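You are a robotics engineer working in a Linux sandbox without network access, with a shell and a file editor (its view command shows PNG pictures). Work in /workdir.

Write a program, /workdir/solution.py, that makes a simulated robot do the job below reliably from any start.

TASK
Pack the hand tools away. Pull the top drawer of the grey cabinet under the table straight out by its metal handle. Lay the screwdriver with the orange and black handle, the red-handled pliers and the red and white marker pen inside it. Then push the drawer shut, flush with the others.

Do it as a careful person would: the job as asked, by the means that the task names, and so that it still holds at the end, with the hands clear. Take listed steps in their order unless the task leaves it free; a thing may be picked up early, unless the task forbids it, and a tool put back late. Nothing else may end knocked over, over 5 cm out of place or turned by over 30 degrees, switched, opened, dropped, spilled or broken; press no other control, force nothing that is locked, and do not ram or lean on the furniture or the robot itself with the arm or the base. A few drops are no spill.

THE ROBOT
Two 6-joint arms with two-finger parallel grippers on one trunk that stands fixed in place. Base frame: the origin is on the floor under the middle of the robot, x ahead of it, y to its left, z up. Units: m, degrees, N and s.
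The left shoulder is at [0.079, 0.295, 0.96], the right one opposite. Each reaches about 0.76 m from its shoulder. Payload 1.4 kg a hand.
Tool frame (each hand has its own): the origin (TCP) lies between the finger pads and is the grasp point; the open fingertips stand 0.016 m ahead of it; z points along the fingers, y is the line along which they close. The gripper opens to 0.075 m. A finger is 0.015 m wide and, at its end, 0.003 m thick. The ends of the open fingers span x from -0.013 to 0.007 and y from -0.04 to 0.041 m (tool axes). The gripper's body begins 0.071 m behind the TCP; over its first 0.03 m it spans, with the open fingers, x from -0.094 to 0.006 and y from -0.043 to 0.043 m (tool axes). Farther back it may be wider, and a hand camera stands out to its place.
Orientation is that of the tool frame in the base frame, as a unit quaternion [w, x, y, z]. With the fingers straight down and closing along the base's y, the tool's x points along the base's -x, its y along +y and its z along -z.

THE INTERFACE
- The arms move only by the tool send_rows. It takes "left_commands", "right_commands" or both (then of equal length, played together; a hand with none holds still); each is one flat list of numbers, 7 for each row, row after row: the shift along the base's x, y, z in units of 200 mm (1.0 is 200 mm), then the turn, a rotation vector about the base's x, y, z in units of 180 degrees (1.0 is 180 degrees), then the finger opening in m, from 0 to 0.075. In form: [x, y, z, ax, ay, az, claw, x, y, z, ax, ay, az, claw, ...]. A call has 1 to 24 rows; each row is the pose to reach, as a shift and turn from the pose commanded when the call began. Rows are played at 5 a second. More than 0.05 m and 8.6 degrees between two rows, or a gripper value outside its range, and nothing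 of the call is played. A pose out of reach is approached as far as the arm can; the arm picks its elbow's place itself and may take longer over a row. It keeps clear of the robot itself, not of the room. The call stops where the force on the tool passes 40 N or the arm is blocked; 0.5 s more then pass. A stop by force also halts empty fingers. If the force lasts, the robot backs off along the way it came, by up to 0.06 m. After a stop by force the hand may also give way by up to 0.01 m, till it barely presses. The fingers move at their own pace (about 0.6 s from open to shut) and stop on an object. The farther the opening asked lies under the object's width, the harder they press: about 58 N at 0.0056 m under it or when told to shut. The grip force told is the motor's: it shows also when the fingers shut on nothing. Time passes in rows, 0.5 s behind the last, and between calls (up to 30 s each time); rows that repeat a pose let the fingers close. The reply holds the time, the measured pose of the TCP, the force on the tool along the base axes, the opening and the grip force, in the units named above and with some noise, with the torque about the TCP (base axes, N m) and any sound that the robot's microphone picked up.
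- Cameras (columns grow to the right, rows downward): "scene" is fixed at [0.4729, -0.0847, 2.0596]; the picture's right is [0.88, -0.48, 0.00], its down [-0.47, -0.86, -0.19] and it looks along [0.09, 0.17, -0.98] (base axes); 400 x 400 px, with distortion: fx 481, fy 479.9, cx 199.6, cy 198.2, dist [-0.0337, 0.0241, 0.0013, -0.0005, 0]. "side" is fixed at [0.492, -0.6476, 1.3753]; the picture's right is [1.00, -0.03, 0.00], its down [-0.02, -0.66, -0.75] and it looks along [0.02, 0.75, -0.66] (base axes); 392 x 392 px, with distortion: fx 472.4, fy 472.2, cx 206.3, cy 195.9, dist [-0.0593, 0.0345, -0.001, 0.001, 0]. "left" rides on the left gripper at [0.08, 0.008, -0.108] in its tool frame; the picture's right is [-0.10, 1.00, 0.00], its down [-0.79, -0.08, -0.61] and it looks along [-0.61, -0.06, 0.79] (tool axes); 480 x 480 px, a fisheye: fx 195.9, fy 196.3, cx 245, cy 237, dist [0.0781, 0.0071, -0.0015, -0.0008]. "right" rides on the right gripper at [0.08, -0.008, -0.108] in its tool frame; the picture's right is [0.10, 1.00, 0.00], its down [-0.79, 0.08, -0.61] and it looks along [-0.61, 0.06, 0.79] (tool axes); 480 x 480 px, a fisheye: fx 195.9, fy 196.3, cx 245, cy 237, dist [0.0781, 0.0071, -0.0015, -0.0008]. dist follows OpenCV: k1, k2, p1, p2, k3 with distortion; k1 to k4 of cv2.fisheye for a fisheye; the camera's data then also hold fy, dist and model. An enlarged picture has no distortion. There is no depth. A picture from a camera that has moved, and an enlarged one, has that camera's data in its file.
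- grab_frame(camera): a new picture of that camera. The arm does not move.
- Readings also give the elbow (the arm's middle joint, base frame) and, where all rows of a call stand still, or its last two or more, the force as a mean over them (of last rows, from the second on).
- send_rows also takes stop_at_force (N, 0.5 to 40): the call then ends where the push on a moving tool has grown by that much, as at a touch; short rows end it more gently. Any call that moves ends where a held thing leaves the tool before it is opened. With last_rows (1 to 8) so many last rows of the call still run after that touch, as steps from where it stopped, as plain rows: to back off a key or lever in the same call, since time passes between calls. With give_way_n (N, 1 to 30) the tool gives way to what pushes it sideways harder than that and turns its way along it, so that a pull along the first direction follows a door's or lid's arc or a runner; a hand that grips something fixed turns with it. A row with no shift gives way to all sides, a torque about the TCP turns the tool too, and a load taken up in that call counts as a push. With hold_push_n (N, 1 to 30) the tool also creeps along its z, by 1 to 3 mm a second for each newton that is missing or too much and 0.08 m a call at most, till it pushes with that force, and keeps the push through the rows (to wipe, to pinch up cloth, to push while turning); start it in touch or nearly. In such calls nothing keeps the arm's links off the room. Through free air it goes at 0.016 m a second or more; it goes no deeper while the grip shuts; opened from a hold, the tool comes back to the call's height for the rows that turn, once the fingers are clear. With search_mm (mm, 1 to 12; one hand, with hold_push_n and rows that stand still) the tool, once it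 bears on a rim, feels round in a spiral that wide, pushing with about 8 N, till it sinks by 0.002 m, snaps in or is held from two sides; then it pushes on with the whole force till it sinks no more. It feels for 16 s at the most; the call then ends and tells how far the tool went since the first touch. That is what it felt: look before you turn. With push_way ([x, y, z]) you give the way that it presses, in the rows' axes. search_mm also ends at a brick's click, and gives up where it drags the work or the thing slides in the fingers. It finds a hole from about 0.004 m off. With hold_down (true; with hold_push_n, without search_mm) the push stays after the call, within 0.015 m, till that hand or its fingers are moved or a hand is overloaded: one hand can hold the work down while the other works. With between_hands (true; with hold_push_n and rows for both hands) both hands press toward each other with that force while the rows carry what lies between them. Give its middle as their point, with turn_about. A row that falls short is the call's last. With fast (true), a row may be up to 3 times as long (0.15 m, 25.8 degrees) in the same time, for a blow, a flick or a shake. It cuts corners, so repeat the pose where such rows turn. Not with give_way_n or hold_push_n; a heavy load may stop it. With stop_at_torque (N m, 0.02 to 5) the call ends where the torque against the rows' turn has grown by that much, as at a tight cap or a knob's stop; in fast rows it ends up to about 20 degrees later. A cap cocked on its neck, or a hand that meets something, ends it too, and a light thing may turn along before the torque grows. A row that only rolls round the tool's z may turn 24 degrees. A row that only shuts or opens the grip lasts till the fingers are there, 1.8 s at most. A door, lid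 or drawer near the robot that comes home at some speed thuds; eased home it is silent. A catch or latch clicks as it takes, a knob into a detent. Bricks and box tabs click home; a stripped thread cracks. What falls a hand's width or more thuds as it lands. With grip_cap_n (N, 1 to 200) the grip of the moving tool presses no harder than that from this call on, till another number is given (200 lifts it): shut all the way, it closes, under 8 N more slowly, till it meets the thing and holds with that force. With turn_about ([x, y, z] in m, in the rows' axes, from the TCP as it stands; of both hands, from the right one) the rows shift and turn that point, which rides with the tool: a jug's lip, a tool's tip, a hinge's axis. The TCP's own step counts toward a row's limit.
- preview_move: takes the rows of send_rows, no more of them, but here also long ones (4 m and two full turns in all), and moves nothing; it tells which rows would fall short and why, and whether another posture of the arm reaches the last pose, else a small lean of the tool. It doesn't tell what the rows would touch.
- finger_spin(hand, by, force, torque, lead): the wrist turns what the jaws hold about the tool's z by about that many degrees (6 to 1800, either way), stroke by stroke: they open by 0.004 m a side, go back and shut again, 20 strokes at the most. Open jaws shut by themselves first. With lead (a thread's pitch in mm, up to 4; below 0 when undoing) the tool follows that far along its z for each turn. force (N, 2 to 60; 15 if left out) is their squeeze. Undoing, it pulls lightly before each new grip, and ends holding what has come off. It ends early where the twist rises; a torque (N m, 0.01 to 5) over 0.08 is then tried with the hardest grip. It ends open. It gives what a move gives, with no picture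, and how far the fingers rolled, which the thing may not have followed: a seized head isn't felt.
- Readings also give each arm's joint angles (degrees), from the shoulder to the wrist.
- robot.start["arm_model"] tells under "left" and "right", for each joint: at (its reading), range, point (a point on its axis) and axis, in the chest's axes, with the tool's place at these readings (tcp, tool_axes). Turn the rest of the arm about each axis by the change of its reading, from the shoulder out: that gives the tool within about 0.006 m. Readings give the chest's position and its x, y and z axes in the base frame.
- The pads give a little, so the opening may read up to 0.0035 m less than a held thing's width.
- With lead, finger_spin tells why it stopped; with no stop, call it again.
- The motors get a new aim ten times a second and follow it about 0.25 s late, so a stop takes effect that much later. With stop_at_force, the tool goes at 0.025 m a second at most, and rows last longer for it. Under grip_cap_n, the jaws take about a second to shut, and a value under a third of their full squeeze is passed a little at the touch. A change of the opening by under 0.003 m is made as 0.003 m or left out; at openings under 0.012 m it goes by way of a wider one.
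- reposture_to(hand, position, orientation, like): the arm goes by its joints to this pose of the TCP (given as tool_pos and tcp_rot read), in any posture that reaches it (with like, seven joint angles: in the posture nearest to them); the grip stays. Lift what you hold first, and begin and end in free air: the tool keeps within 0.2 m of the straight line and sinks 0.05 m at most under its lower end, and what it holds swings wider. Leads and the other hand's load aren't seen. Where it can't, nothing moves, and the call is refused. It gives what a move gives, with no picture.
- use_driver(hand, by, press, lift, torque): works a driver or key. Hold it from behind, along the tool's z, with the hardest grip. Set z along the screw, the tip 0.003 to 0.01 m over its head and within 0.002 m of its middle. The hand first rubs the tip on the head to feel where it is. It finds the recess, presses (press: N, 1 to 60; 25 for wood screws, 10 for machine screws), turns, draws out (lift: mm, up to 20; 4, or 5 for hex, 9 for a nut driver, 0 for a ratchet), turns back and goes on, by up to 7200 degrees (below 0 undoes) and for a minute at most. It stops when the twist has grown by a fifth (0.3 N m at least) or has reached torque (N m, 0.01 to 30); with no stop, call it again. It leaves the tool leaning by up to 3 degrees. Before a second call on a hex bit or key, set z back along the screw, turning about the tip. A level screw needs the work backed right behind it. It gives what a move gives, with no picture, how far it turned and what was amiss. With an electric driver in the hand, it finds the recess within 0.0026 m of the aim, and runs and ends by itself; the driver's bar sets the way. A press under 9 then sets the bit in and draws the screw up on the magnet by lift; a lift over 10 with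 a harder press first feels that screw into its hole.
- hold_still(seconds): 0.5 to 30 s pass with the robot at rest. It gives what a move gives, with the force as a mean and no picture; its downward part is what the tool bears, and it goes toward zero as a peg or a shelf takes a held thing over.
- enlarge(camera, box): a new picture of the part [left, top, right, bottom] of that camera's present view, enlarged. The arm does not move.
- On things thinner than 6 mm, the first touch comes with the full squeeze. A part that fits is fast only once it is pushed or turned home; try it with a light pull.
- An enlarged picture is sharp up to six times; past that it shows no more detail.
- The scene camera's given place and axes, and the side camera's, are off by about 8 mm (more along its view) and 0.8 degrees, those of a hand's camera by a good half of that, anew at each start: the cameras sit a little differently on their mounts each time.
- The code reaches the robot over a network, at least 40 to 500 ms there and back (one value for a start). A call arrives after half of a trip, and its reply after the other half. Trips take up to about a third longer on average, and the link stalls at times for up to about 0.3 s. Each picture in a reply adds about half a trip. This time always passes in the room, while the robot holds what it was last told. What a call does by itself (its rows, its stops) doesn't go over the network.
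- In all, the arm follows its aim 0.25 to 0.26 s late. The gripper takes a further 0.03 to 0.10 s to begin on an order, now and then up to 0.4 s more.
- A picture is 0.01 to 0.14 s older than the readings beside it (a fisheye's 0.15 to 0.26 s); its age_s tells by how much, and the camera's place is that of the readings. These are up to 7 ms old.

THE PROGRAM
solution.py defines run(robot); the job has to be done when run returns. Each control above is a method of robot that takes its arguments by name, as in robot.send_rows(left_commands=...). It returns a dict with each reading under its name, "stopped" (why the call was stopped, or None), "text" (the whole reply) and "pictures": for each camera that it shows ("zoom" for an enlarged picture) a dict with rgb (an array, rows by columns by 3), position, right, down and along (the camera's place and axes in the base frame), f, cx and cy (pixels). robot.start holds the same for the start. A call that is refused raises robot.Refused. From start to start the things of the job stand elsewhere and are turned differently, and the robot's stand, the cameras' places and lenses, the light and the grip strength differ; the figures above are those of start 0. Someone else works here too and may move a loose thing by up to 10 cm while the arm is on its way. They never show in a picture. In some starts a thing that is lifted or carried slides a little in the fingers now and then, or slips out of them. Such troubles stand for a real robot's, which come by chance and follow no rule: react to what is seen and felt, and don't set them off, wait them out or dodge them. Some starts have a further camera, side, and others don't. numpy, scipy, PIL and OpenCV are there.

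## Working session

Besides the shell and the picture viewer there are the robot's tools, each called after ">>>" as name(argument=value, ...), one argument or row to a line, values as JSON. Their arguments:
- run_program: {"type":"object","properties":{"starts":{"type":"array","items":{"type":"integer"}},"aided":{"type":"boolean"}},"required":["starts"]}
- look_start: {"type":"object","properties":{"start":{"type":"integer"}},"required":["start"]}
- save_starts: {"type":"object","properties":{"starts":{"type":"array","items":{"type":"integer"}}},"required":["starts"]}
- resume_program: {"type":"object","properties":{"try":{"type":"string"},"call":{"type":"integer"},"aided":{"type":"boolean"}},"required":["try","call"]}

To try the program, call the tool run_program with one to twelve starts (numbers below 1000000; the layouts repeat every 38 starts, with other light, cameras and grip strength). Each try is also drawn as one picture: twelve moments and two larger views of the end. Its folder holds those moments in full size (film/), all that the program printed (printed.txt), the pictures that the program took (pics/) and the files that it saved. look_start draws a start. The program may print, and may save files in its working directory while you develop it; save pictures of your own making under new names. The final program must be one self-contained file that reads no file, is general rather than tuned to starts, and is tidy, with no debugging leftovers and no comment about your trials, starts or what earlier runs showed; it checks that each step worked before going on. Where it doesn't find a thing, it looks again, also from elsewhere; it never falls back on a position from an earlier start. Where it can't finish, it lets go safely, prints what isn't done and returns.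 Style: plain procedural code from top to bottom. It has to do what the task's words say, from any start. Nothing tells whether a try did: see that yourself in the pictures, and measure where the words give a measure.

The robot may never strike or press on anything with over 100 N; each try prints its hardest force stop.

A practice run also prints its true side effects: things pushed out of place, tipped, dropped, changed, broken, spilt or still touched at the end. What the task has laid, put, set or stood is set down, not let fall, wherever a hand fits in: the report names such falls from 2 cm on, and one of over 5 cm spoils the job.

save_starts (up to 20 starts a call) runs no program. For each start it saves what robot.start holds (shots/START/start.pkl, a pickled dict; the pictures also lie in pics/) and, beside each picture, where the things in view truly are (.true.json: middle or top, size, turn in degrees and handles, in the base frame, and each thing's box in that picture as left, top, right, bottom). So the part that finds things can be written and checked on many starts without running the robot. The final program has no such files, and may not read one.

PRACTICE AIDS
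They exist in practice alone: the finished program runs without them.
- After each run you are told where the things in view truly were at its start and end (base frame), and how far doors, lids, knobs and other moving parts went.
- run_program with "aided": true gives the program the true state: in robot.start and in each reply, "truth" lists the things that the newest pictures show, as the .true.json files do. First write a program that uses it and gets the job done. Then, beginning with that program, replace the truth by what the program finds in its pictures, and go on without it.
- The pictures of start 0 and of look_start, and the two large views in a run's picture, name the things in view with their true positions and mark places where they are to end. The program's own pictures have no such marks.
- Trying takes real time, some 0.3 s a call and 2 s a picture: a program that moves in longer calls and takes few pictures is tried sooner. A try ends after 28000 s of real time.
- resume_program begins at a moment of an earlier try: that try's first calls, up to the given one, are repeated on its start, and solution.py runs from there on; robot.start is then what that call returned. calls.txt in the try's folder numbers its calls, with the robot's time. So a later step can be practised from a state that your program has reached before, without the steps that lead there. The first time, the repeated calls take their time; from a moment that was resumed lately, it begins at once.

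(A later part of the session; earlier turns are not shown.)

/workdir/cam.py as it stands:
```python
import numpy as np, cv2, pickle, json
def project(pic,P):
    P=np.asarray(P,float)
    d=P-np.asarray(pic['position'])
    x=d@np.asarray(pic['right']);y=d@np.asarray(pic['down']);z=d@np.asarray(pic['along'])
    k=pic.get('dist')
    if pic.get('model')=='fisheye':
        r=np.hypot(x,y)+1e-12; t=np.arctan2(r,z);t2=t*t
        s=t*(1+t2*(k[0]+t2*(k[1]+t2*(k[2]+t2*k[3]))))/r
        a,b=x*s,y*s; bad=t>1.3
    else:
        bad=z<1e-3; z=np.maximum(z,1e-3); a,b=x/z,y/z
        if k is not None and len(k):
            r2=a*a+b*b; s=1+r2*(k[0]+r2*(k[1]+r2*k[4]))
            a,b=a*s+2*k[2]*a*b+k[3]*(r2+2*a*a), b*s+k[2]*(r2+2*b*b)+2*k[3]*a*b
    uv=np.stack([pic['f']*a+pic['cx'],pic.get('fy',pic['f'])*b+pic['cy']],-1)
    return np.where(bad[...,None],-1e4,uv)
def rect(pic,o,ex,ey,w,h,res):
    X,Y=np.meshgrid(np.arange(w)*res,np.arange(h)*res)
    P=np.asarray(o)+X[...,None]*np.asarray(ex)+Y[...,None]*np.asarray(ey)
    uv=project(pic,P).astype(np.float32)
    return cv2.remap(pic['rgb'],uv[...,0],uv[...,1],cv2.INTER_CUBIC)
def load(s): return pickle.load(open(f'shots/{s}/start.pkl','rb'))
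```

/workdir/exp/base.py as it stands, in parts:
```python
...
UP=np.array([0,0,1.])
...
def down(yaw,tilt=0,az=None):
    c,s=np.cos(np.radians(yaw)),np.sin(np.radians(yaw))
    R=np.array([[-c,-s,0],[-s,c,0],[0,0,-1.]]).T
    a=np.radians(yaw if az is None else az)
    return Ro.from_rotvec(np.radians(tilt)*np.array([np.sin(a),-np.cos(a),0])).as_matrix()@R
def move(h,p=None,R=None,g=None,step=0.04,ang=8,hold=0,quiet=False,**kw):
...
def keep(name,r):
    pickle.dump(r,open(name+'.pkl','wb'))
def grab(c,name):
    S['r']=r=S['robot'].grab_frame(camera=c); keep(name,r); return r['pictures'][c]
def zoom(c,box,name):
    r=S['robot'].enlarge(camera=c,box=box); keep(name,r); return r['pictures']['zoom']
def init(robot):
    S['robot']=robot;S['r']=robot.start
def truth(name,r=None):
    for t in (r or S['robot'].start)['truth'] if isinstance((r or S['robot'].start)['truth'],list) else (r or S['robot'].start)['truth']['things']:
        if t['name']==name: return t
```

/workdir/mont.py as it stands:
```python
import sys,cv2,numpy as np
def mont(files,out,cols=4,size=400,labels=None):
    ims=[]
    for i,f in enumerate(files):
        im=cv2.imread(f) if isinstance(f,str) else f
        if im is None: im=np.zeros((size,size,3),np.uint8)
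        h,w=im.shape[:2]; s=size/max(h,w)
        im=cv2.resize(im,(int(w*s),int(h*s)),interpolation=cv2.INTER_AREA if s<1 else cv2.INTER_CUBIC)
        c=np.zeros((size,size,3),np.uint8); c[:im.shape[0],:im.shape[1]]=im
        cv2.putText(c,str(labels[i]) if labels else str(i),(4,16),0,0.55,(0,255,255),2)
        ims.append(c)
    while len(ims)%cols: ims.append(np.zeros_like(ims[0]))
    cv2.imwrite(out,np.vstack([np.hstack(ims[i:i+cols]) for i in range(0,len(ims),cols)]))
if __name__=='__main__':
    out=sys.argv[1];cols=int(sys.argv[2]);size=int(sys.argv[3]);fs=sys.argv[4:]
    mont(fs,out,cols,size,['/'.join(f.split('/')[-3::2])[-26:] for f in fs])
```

```bash
cd /workdir; ls runs/003_start0 runs/003_start0/*/; head -c 3500 runs/003_start0/printed.txt | cut -c1-700; cat runs/003_start0/calls.txt | cut -c1-200 | head -8; cat > pk.py <<'E'
import sys,pickle
from mont import mont
d=sys.argv[1];cols=int(sys.argv[2]);size=int(sys.argv[3]);ims=[];lab=[]
for n in sys.argv[4:]:
    r=pickle.load(open(f'{d}/{n}.pkl','rb'))
    for k,p in r['pictures'].items(): ims.append(p['rgb'][...,::-1].copy());lab.append(n+' '+k)
mont(ims,'v/a.png',cols,size,lab)
E
python3 pk.py runs/003_start0 3 480 scene z0 r0 r1 r2 z2 z3 z1
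```

```text
runs/003_start0:
calls.txt
film
film.png
pics
printed.txt
r0.pkl
r1.pkl
r2.pkl
scene.pkl
solution.py
z0.pkl
z1.pkl
z2.pkl
z3.pkl

runs/003_start0/film/:
00_0s.png
01_5s.png
02_5s.png
03_6s.png
04_6s.png
05_12s.png
06_12s.png
07_17s.png
08_17s.png
09_22s.png
10_22s.png
11_24s.png

runs/003_start0/pics/:
000_left.json
000_left.png
000_right.json
000_right.png
000_scene.json
000_scene.png
000_side.json
000_side.png
004_scene.json
004_scene.png
005_zoom.json
005_zoom.png
006_zoom.json
006_zoom.png
011_right.json
011_right.png
015_right.json
015_right.png
018_right.json
018_right.png
019_zoom.json
019_zoom.png
020_zoom.json
020_zoom.png
/workdir/runs/003_start0
left t 2.5 pos [0.1964 0.5493 1.0001] err [-3.6 -0.7  0.1] aerr [ 0.3  0.  -0.1] F [-2.9, -7.2, -3.7] gap 0.0749 0.0 q [-61.0, 12.3, 0.0, 86.3, 81.2, 90.1, -1.1] None
clock: 2.5
left_tool_pos: [0.1964, 0.5493, 1.0001]
left_tcp_rot: [0.001, -0.499, 0.866, 0.002]
left_force: [-2.9, -7.2, -3.7]
left_ft_torque: [0.11, 0.05, 0.09]
left_finger_gap: 0.0749
left_grip_force: 0.0
left_joint angles: [-61.0, 12.3, 0.0, 86.3, 81.2, 90.1, -1.1]
left_elbow: [0.097, 0.367, 1.218]
right_tool_pos: [0.2702, -0.0419, 0.9945]
right_tcp_rot: [0.003, -0.002, 1.0, 0.001]
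right_force: [-1.2, -1.4, -1.2]
right_ft_torque: [0.03, 0.01, -0.01]
right_finger_gap: 0.0749
right_grip_force: 0.1
right_joint angles: [45.5, 20.0, 0.0, 77.6, 82.1, 90.1, 45.3]
right_elbow: [0.1371, -0.2212, 1.2078]
left joints allow a turn about the tool's z of: [120.0, -120.0]
chest position: [-0.0, 0.0001, 0.9601]
chest axes: [[1.0, 0.0001, 0.0], [-0.0001, 1.0, 0.0], [0.0, 0.0, 1.0]]
dict_keys(['stopped', 'text', 'clock', 'left_tool_pos', 'left_tcp_rot', 'left_force', 'left_ft_torque', 'left_finger_gap', 'left_grip_force', 'left_joint angles', 'left_elbow', 'right_tool_pos', 'right_tcp_rot', 'right_force', 'right_ft_torque', 'right_finger_gap', 'right_grip_force', 'right_joint angles', 'right_elbow', "left joints allow a turn about the tool's z of", 'chest position', 'chest axes', 'truth', 'pictures']) dict_keys([]) 2.979706287384033
right t 5.2 pos [ 0.3201 -0.3611  0.9987] err [ 0.1 -1.1 -1.3] aerr [-0.7 -0.2 -0.4] F [-3.9, 1.3, -2.7] gap 0.0749 0.1 q [-12.5, 8.3, 0.0, 91.4, 80.0, 90.6, -2.2] None
taken dict_keys(['stopped', 'text', 'taken', 'truth', 'pictures']) 2.3144474029541016
1.98 times; it has an f, cx and cy of its own dict_keys(['stopped', 'text', '1.98 times; it has an f, cx and cy of its own', 'truth', 'pictures']) 1.7123219966888428
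{'position': array([ 0.4729, -0.0847,  2.0596]), 'right': array([ 0.8797, -0.4755,  0.    ]), 'down': array([-0.467 , -0.864 , -0.1883]), 'along': array([ 0.0895,  0.1656, -0.9821]), 'f': 953.5, 'cx': 199.0, 'cy': 356.6, 'age_s': 0.059, 'rgb': (400, 400, 3)}
{'position': array([ 0.4729, -0.0847,  2.0596]), 'right': array([ 0.8797, -0.4755,  0.    ]), 'down': array([-0.467 , -0.864 , -0.1883]), 'along': array([ 0.0895,  0.1656, -0.9821]), 'f': 475.4, 'cx': 199.3, 'cy': 198.5, 'age_s': 0.068, 'rgb': (400, 400, 3)}
right t 9.4 pos [ 0.3657 -0.0863  0.8544] err [-1.8786 -1.8786  2.4   ] aerr [-0.3  0.6 -0. ] F [-5.3, -3.4, 1.5] gap 0.0749 0.2 q [34.5, 19.9, 0.0, 110.4, 30.7, 86.3, -9.8] None
right t 11.6 pos [ 0.4233 -0.0282  0.6394] err [1.1842 1.6842 1.3635] aerr [-0.6 -0.3  0.7] F [-0.1, 0.4, 4.3] gap 0.0749 0.1 q [34.2, 66.4, 0.0, 122.2, -62.9, 81.0, -7.2] None
right t 12.7 pos [ 0.4243 -0.0279  0.6395] err [2.1842 1.9842 1.4635] aerr [ 0.4 -0.3  0.1] F [0.2, 0.3, -1.0] gap 0.0749 0.0 q [34.0, 66.8, 0.0, 122.1, -64.0, 80.9, -6.2] None
right t 16.7 pos [ 0.439  -0.0143  0.6179] err [-0.4926 -1.7926 -2.9292] aerr [ 0.5  0.7 -0.6] F [0.2, -1.7, 0.8] gap 0.0749 0.1 q [41.2, 79.3, 0.0, 115.5, -69.6, 87.0, -91.2] None
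right t 17.8 pos [ 0.439  -0.0134  0.6185] err [-0.4926 -0.8926 -2.3292] aerr [-0.1 -0.   0. ] F [0.8, 0.8, -0.1] gap 0.0749 0.1 q [41.3, 79.3, 0.0, 115.5, -69.6, 87.0, -92.2] None
right t 19.6 pos [0.477  0.0248 0.5941] err [2.7537 2.5537 7.6854] aerr [ 0.4 -0.7  0.5] F [-1.8, -3.2, 4.7] gap 0.0749 0.1 q [41.8, 86.2, 0.0, 97.8, -59.7, 87.1, -92.2] None
right t 20.7 pos [0.4729 0.0226 0.5852] err [-1.3463  0.3537 -
1 2.5 s send_rows
2 5.2 s send_rows
3 5.6 s grab_frame
4 6.2 s enlarge
5 6.7 s enlarge
6 9.4 s send_rows
7 11.6 s send_rows
8 12.7 s send_rows
```

View /workdir/v/a.png

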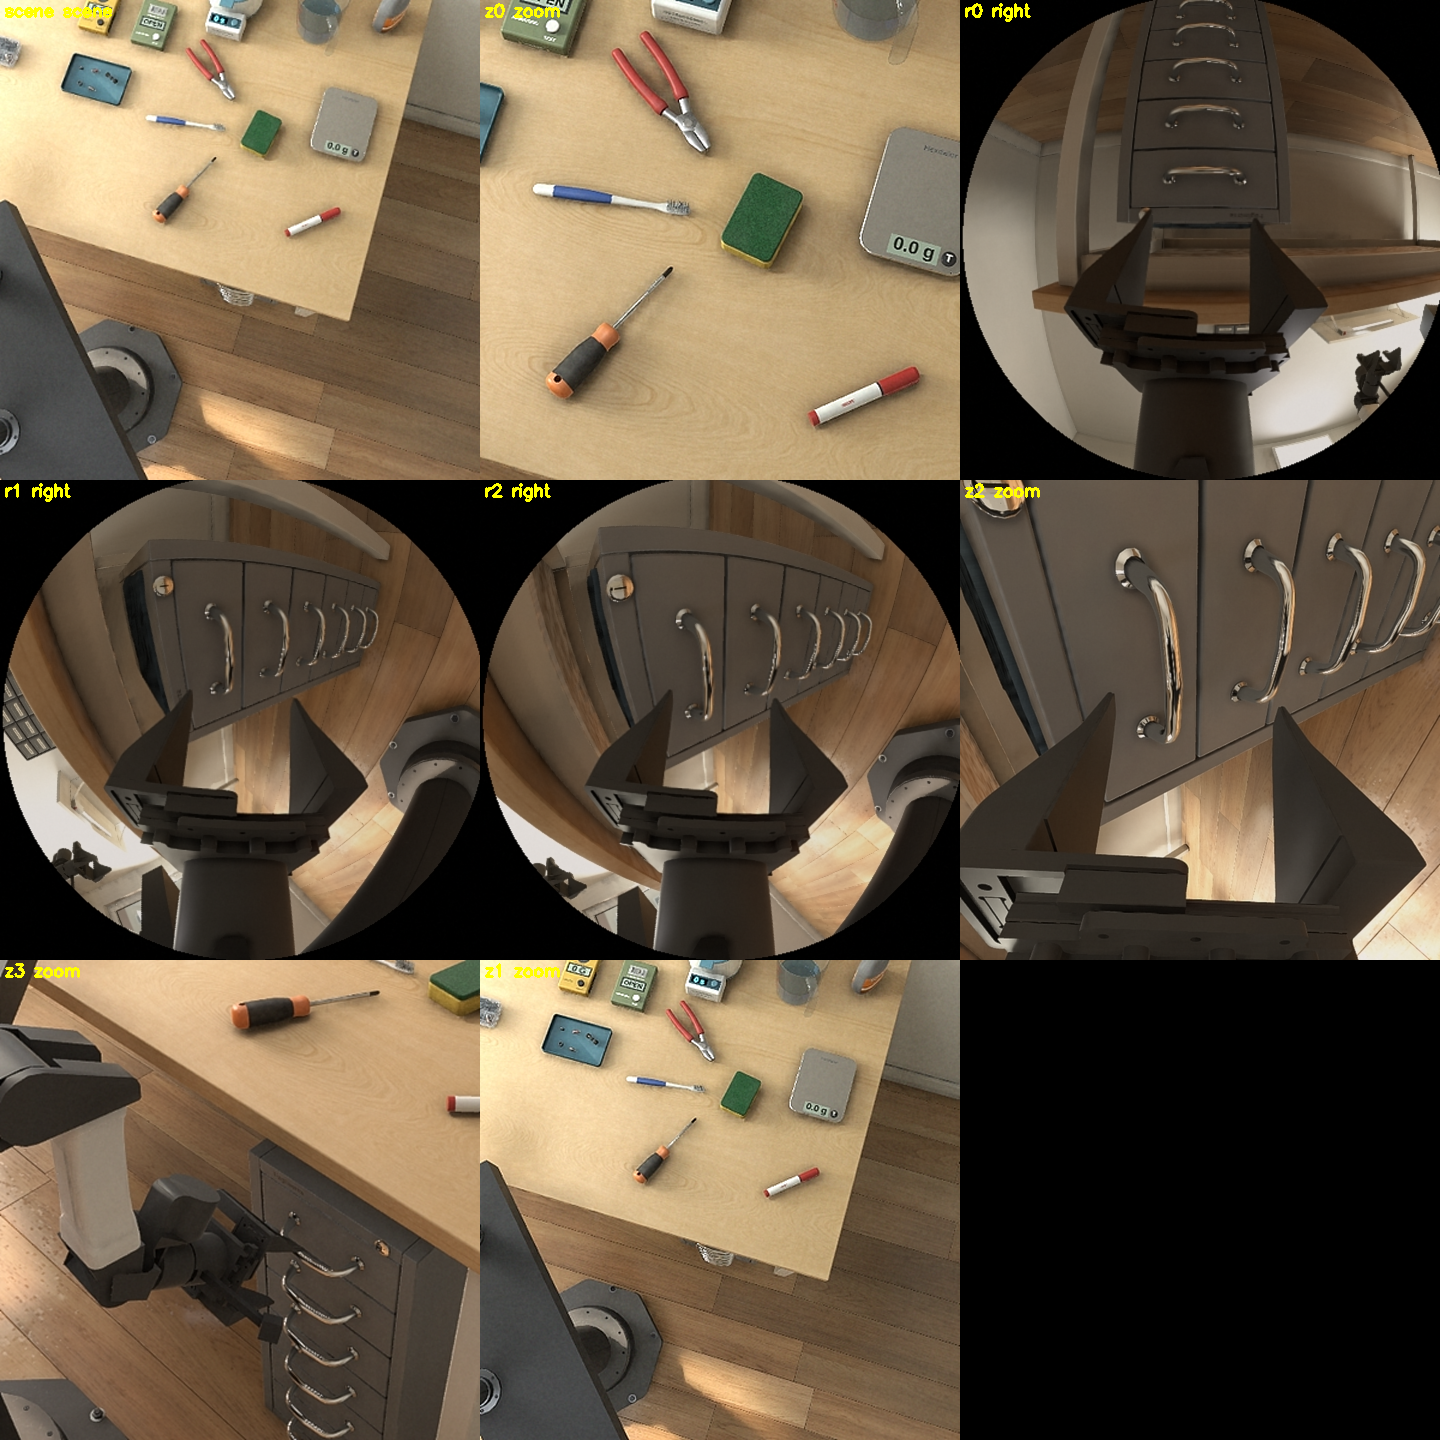

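```bash
cd /workdir; sed -i "s/S\['r'\]=r=S\['robot'\].grab_frame(camera=c); keep(name,r)/r=S['robot'].grab_frame(camera=c); r['read']=S['r']; keep(name,r)/; s/r=S\['robot'\].enlarge(camera=c,box=box); keep(name,r)/r=S['robot'].enlarge(camera=c,box=box); r['read']=S['r']; keep(name,r)/" exp/base.py
cat > t2.py <<'E'
from cam import *; from mont import mont
out=np.array([-1,-1,0])/2**.5; lat=np.array([1,-1,0])/2**.5;UP=np.array([0,0,1.])
H=np.array([0.509,0.057,0.552]);ims=[]
for n in ('r0','r1','r2','z3'):
    r=pickle.load(open(f'runs/003_start0/{n}.pkl','rb'));p=list(r['pictures'].values())[0]
    im=cv2.resize(p['rgb'][...,::-1],(800,800),interpolation=cv2.INTER_CUBIC);s=800/p['rgb'].shape[0]
    im=(255*(im/255.)**0.7).astype(np.uint8)
    P=[H]+[H-0.04*out+lat*v+UP*(0.048-0.096*k) for k in range(5) for v in np.linspace(-.118,.118,12)]
    for u in project(p,P): cv2.circle(im,tuple(((u+.5)*s).astype(int).tolist()),2,(0,255,0),-1)
    ims.append(im); print([t for t in r['truth'] if t['name']=='top drawer'])
mont(ims,'v/a.png',2,800)
E
python3 t2.py
```

```text
[{'name': 'top drawer', 'centre': [0.621, 0.168, 0.537], 'handles': [[0.509, 0.057, 0.552]], 'moves': 'slides', 'axis': [-0.71, -0.71, 0.0], 'now': 0.0, 'shut_open': [0.0, 0.315]}]
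[{'name': 'top drawer', 'centre': [0.621, 0.168, 0.537], 'handles': [[0.509, 0.057, 0.552]], 'moves': 'slides', 'axis': [-0.71, -0.71, 0.0], 'now': 0.0, 'shut_open': [0.0, 0.315]}]
[{'name': 'top drawer', 'centre': [0.621, 0.168, 0.537], 'handles': [[0.509, 0.057, 0.552]], 'moves': 'slides', 'axis': [-0.71, -0.71, 0.0], 'now': 0.0, 'shut_open': [0.0, 0.315]}]
[{'name': 'top drawer', 'centre': [0.621, 0.168, 0.537], 'handles': [[0.509, 0.057, 0.552]], 'moves': 'slides', 'axis': [-0.71, -0.71, 0.0], 'now': 0.0, 'shut_open': [0.0, 0.315]}]
```

View /workdir/v/a.png

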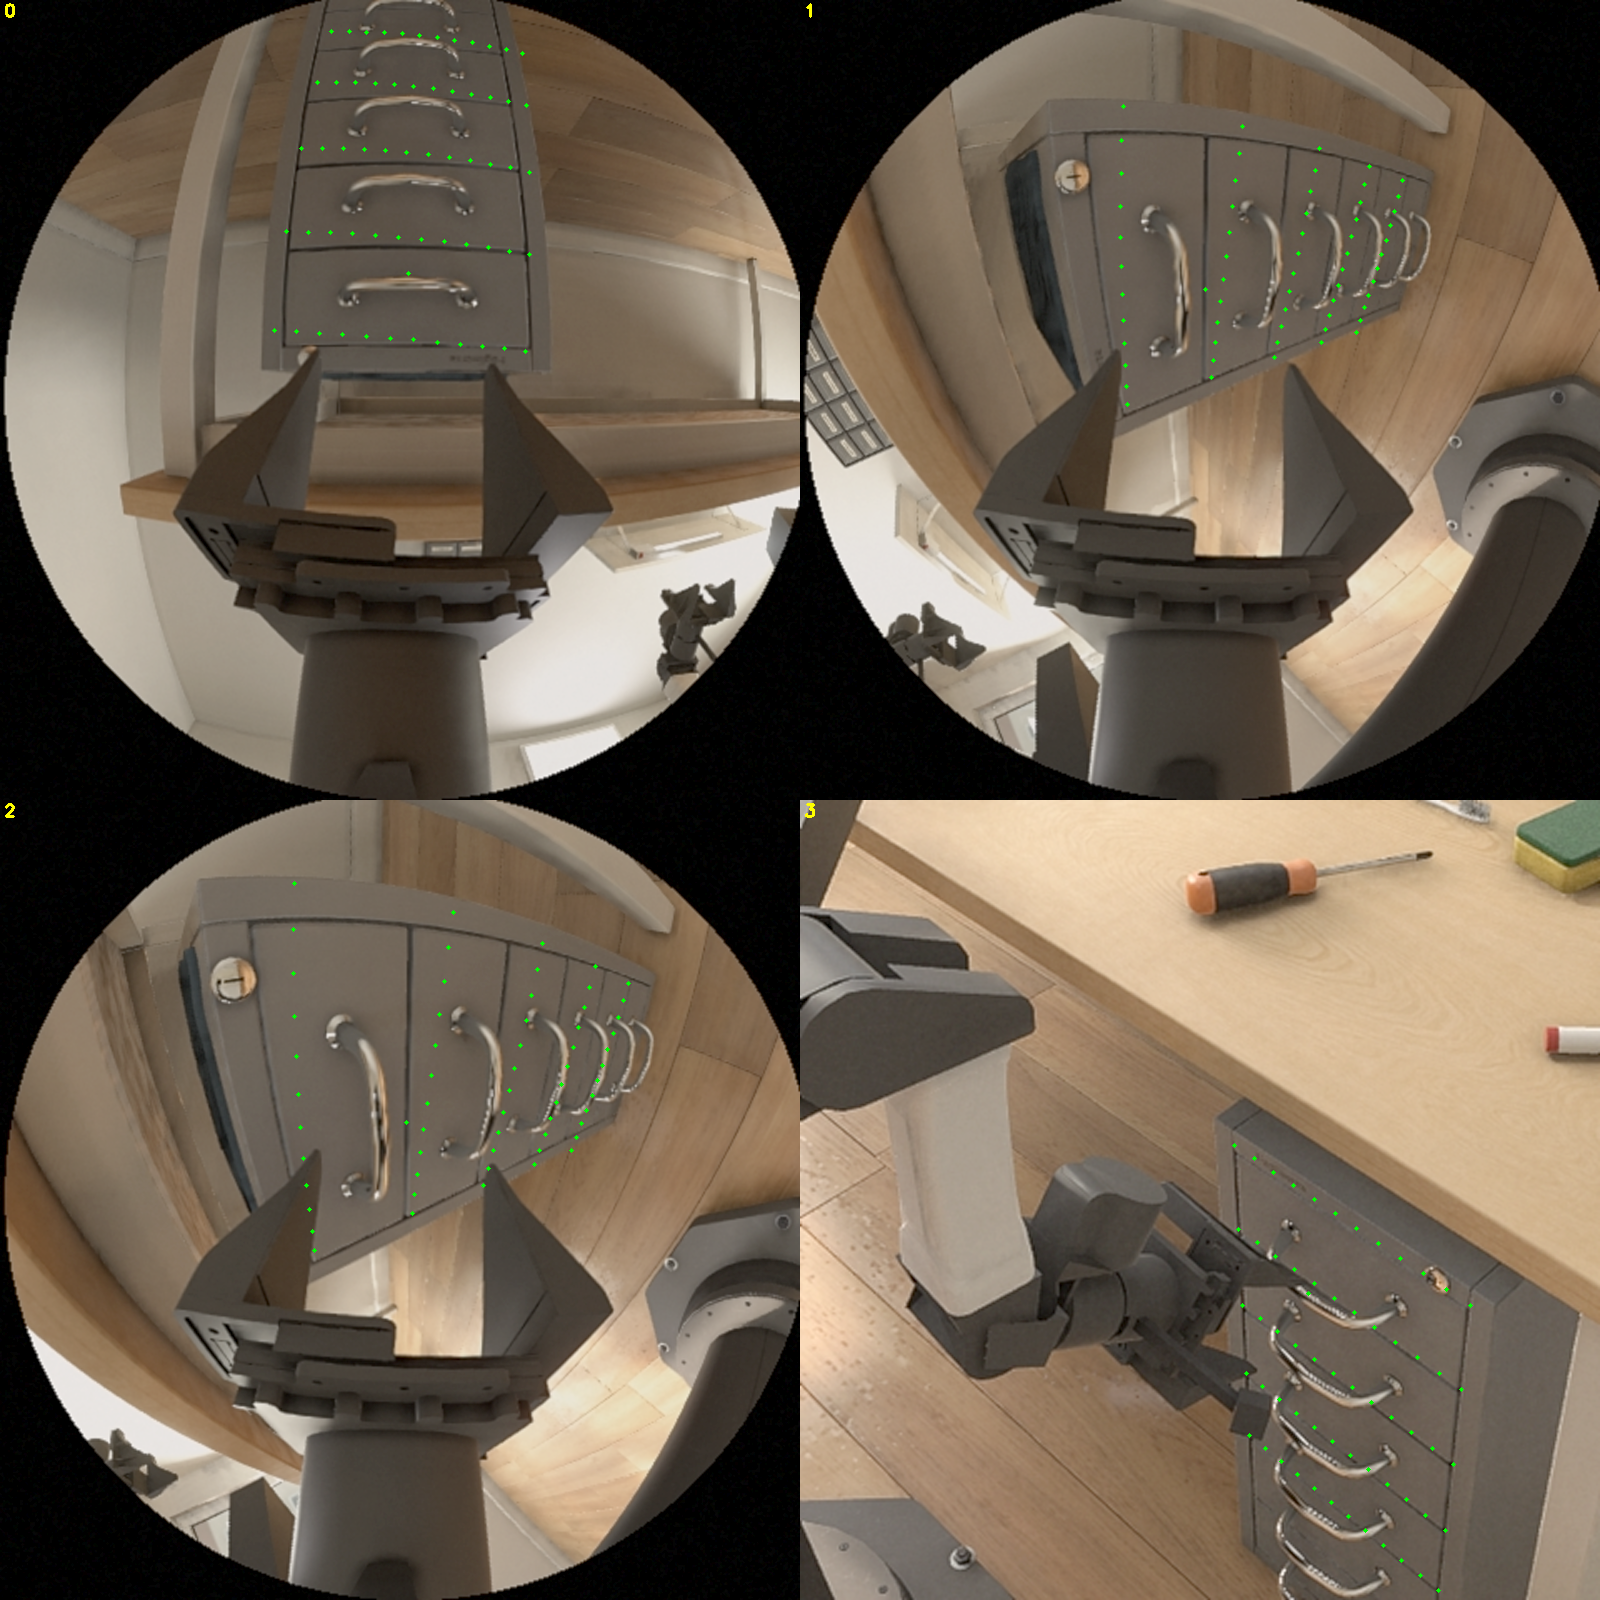

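```bash
cd /workdir; cat > exp/e2.py <<'E'
def run(robot):
    init(robot)
    move('left',[0.2,0.55,1.0],down(60))
    H=np.array(truth('top drawer')['handles'][0]); out=np.array([-1,-1,0])/2**.5; lat=np.array([1,-1,0])/2**.5
    keep('H',H)
    move('right',H+0.2*out+[0,0,0.35],down(45,10))
    k=0
    for o,l,z,yaw,tilt in [(0.2,0,0.2,45,10),(0.2,0,0.05,45,0),(0.2,0,0.05,90,0),(0.2,0,0.05,135,0),(0.2,0,0.05,0,0),(0.2,0,0.05,-45,0),(0.14,0,0.05,-45,30),(0.14,0,0.05,45,30),(0.14,0.1,0.05,45,30),(0.12,-0.08,0.05,45,30),(0.14,0,0.05,135,30),(0.1,0,0.07,135,55),(0.05,0,0.035,135,55),(0.1,0,0.07,135,55),(0.1,0,0.07,45,55),(0.1,0,0.07,-45,55),(0.05,0,0.035,-45,55)]:
        move('right',H+o*out+l*lat+z*UP,down(yaw,tilt,45),hold=2)
        grab('right',f'r{k:02d}');k+=1
    move('right',g=0.03,hold=3);grab('right','g30')
    move('right',g=0.0,hold=3);grab('right','g00')
E
cat exp/base.py exp/e2.py > solution.py
```

```text
(no output)
```

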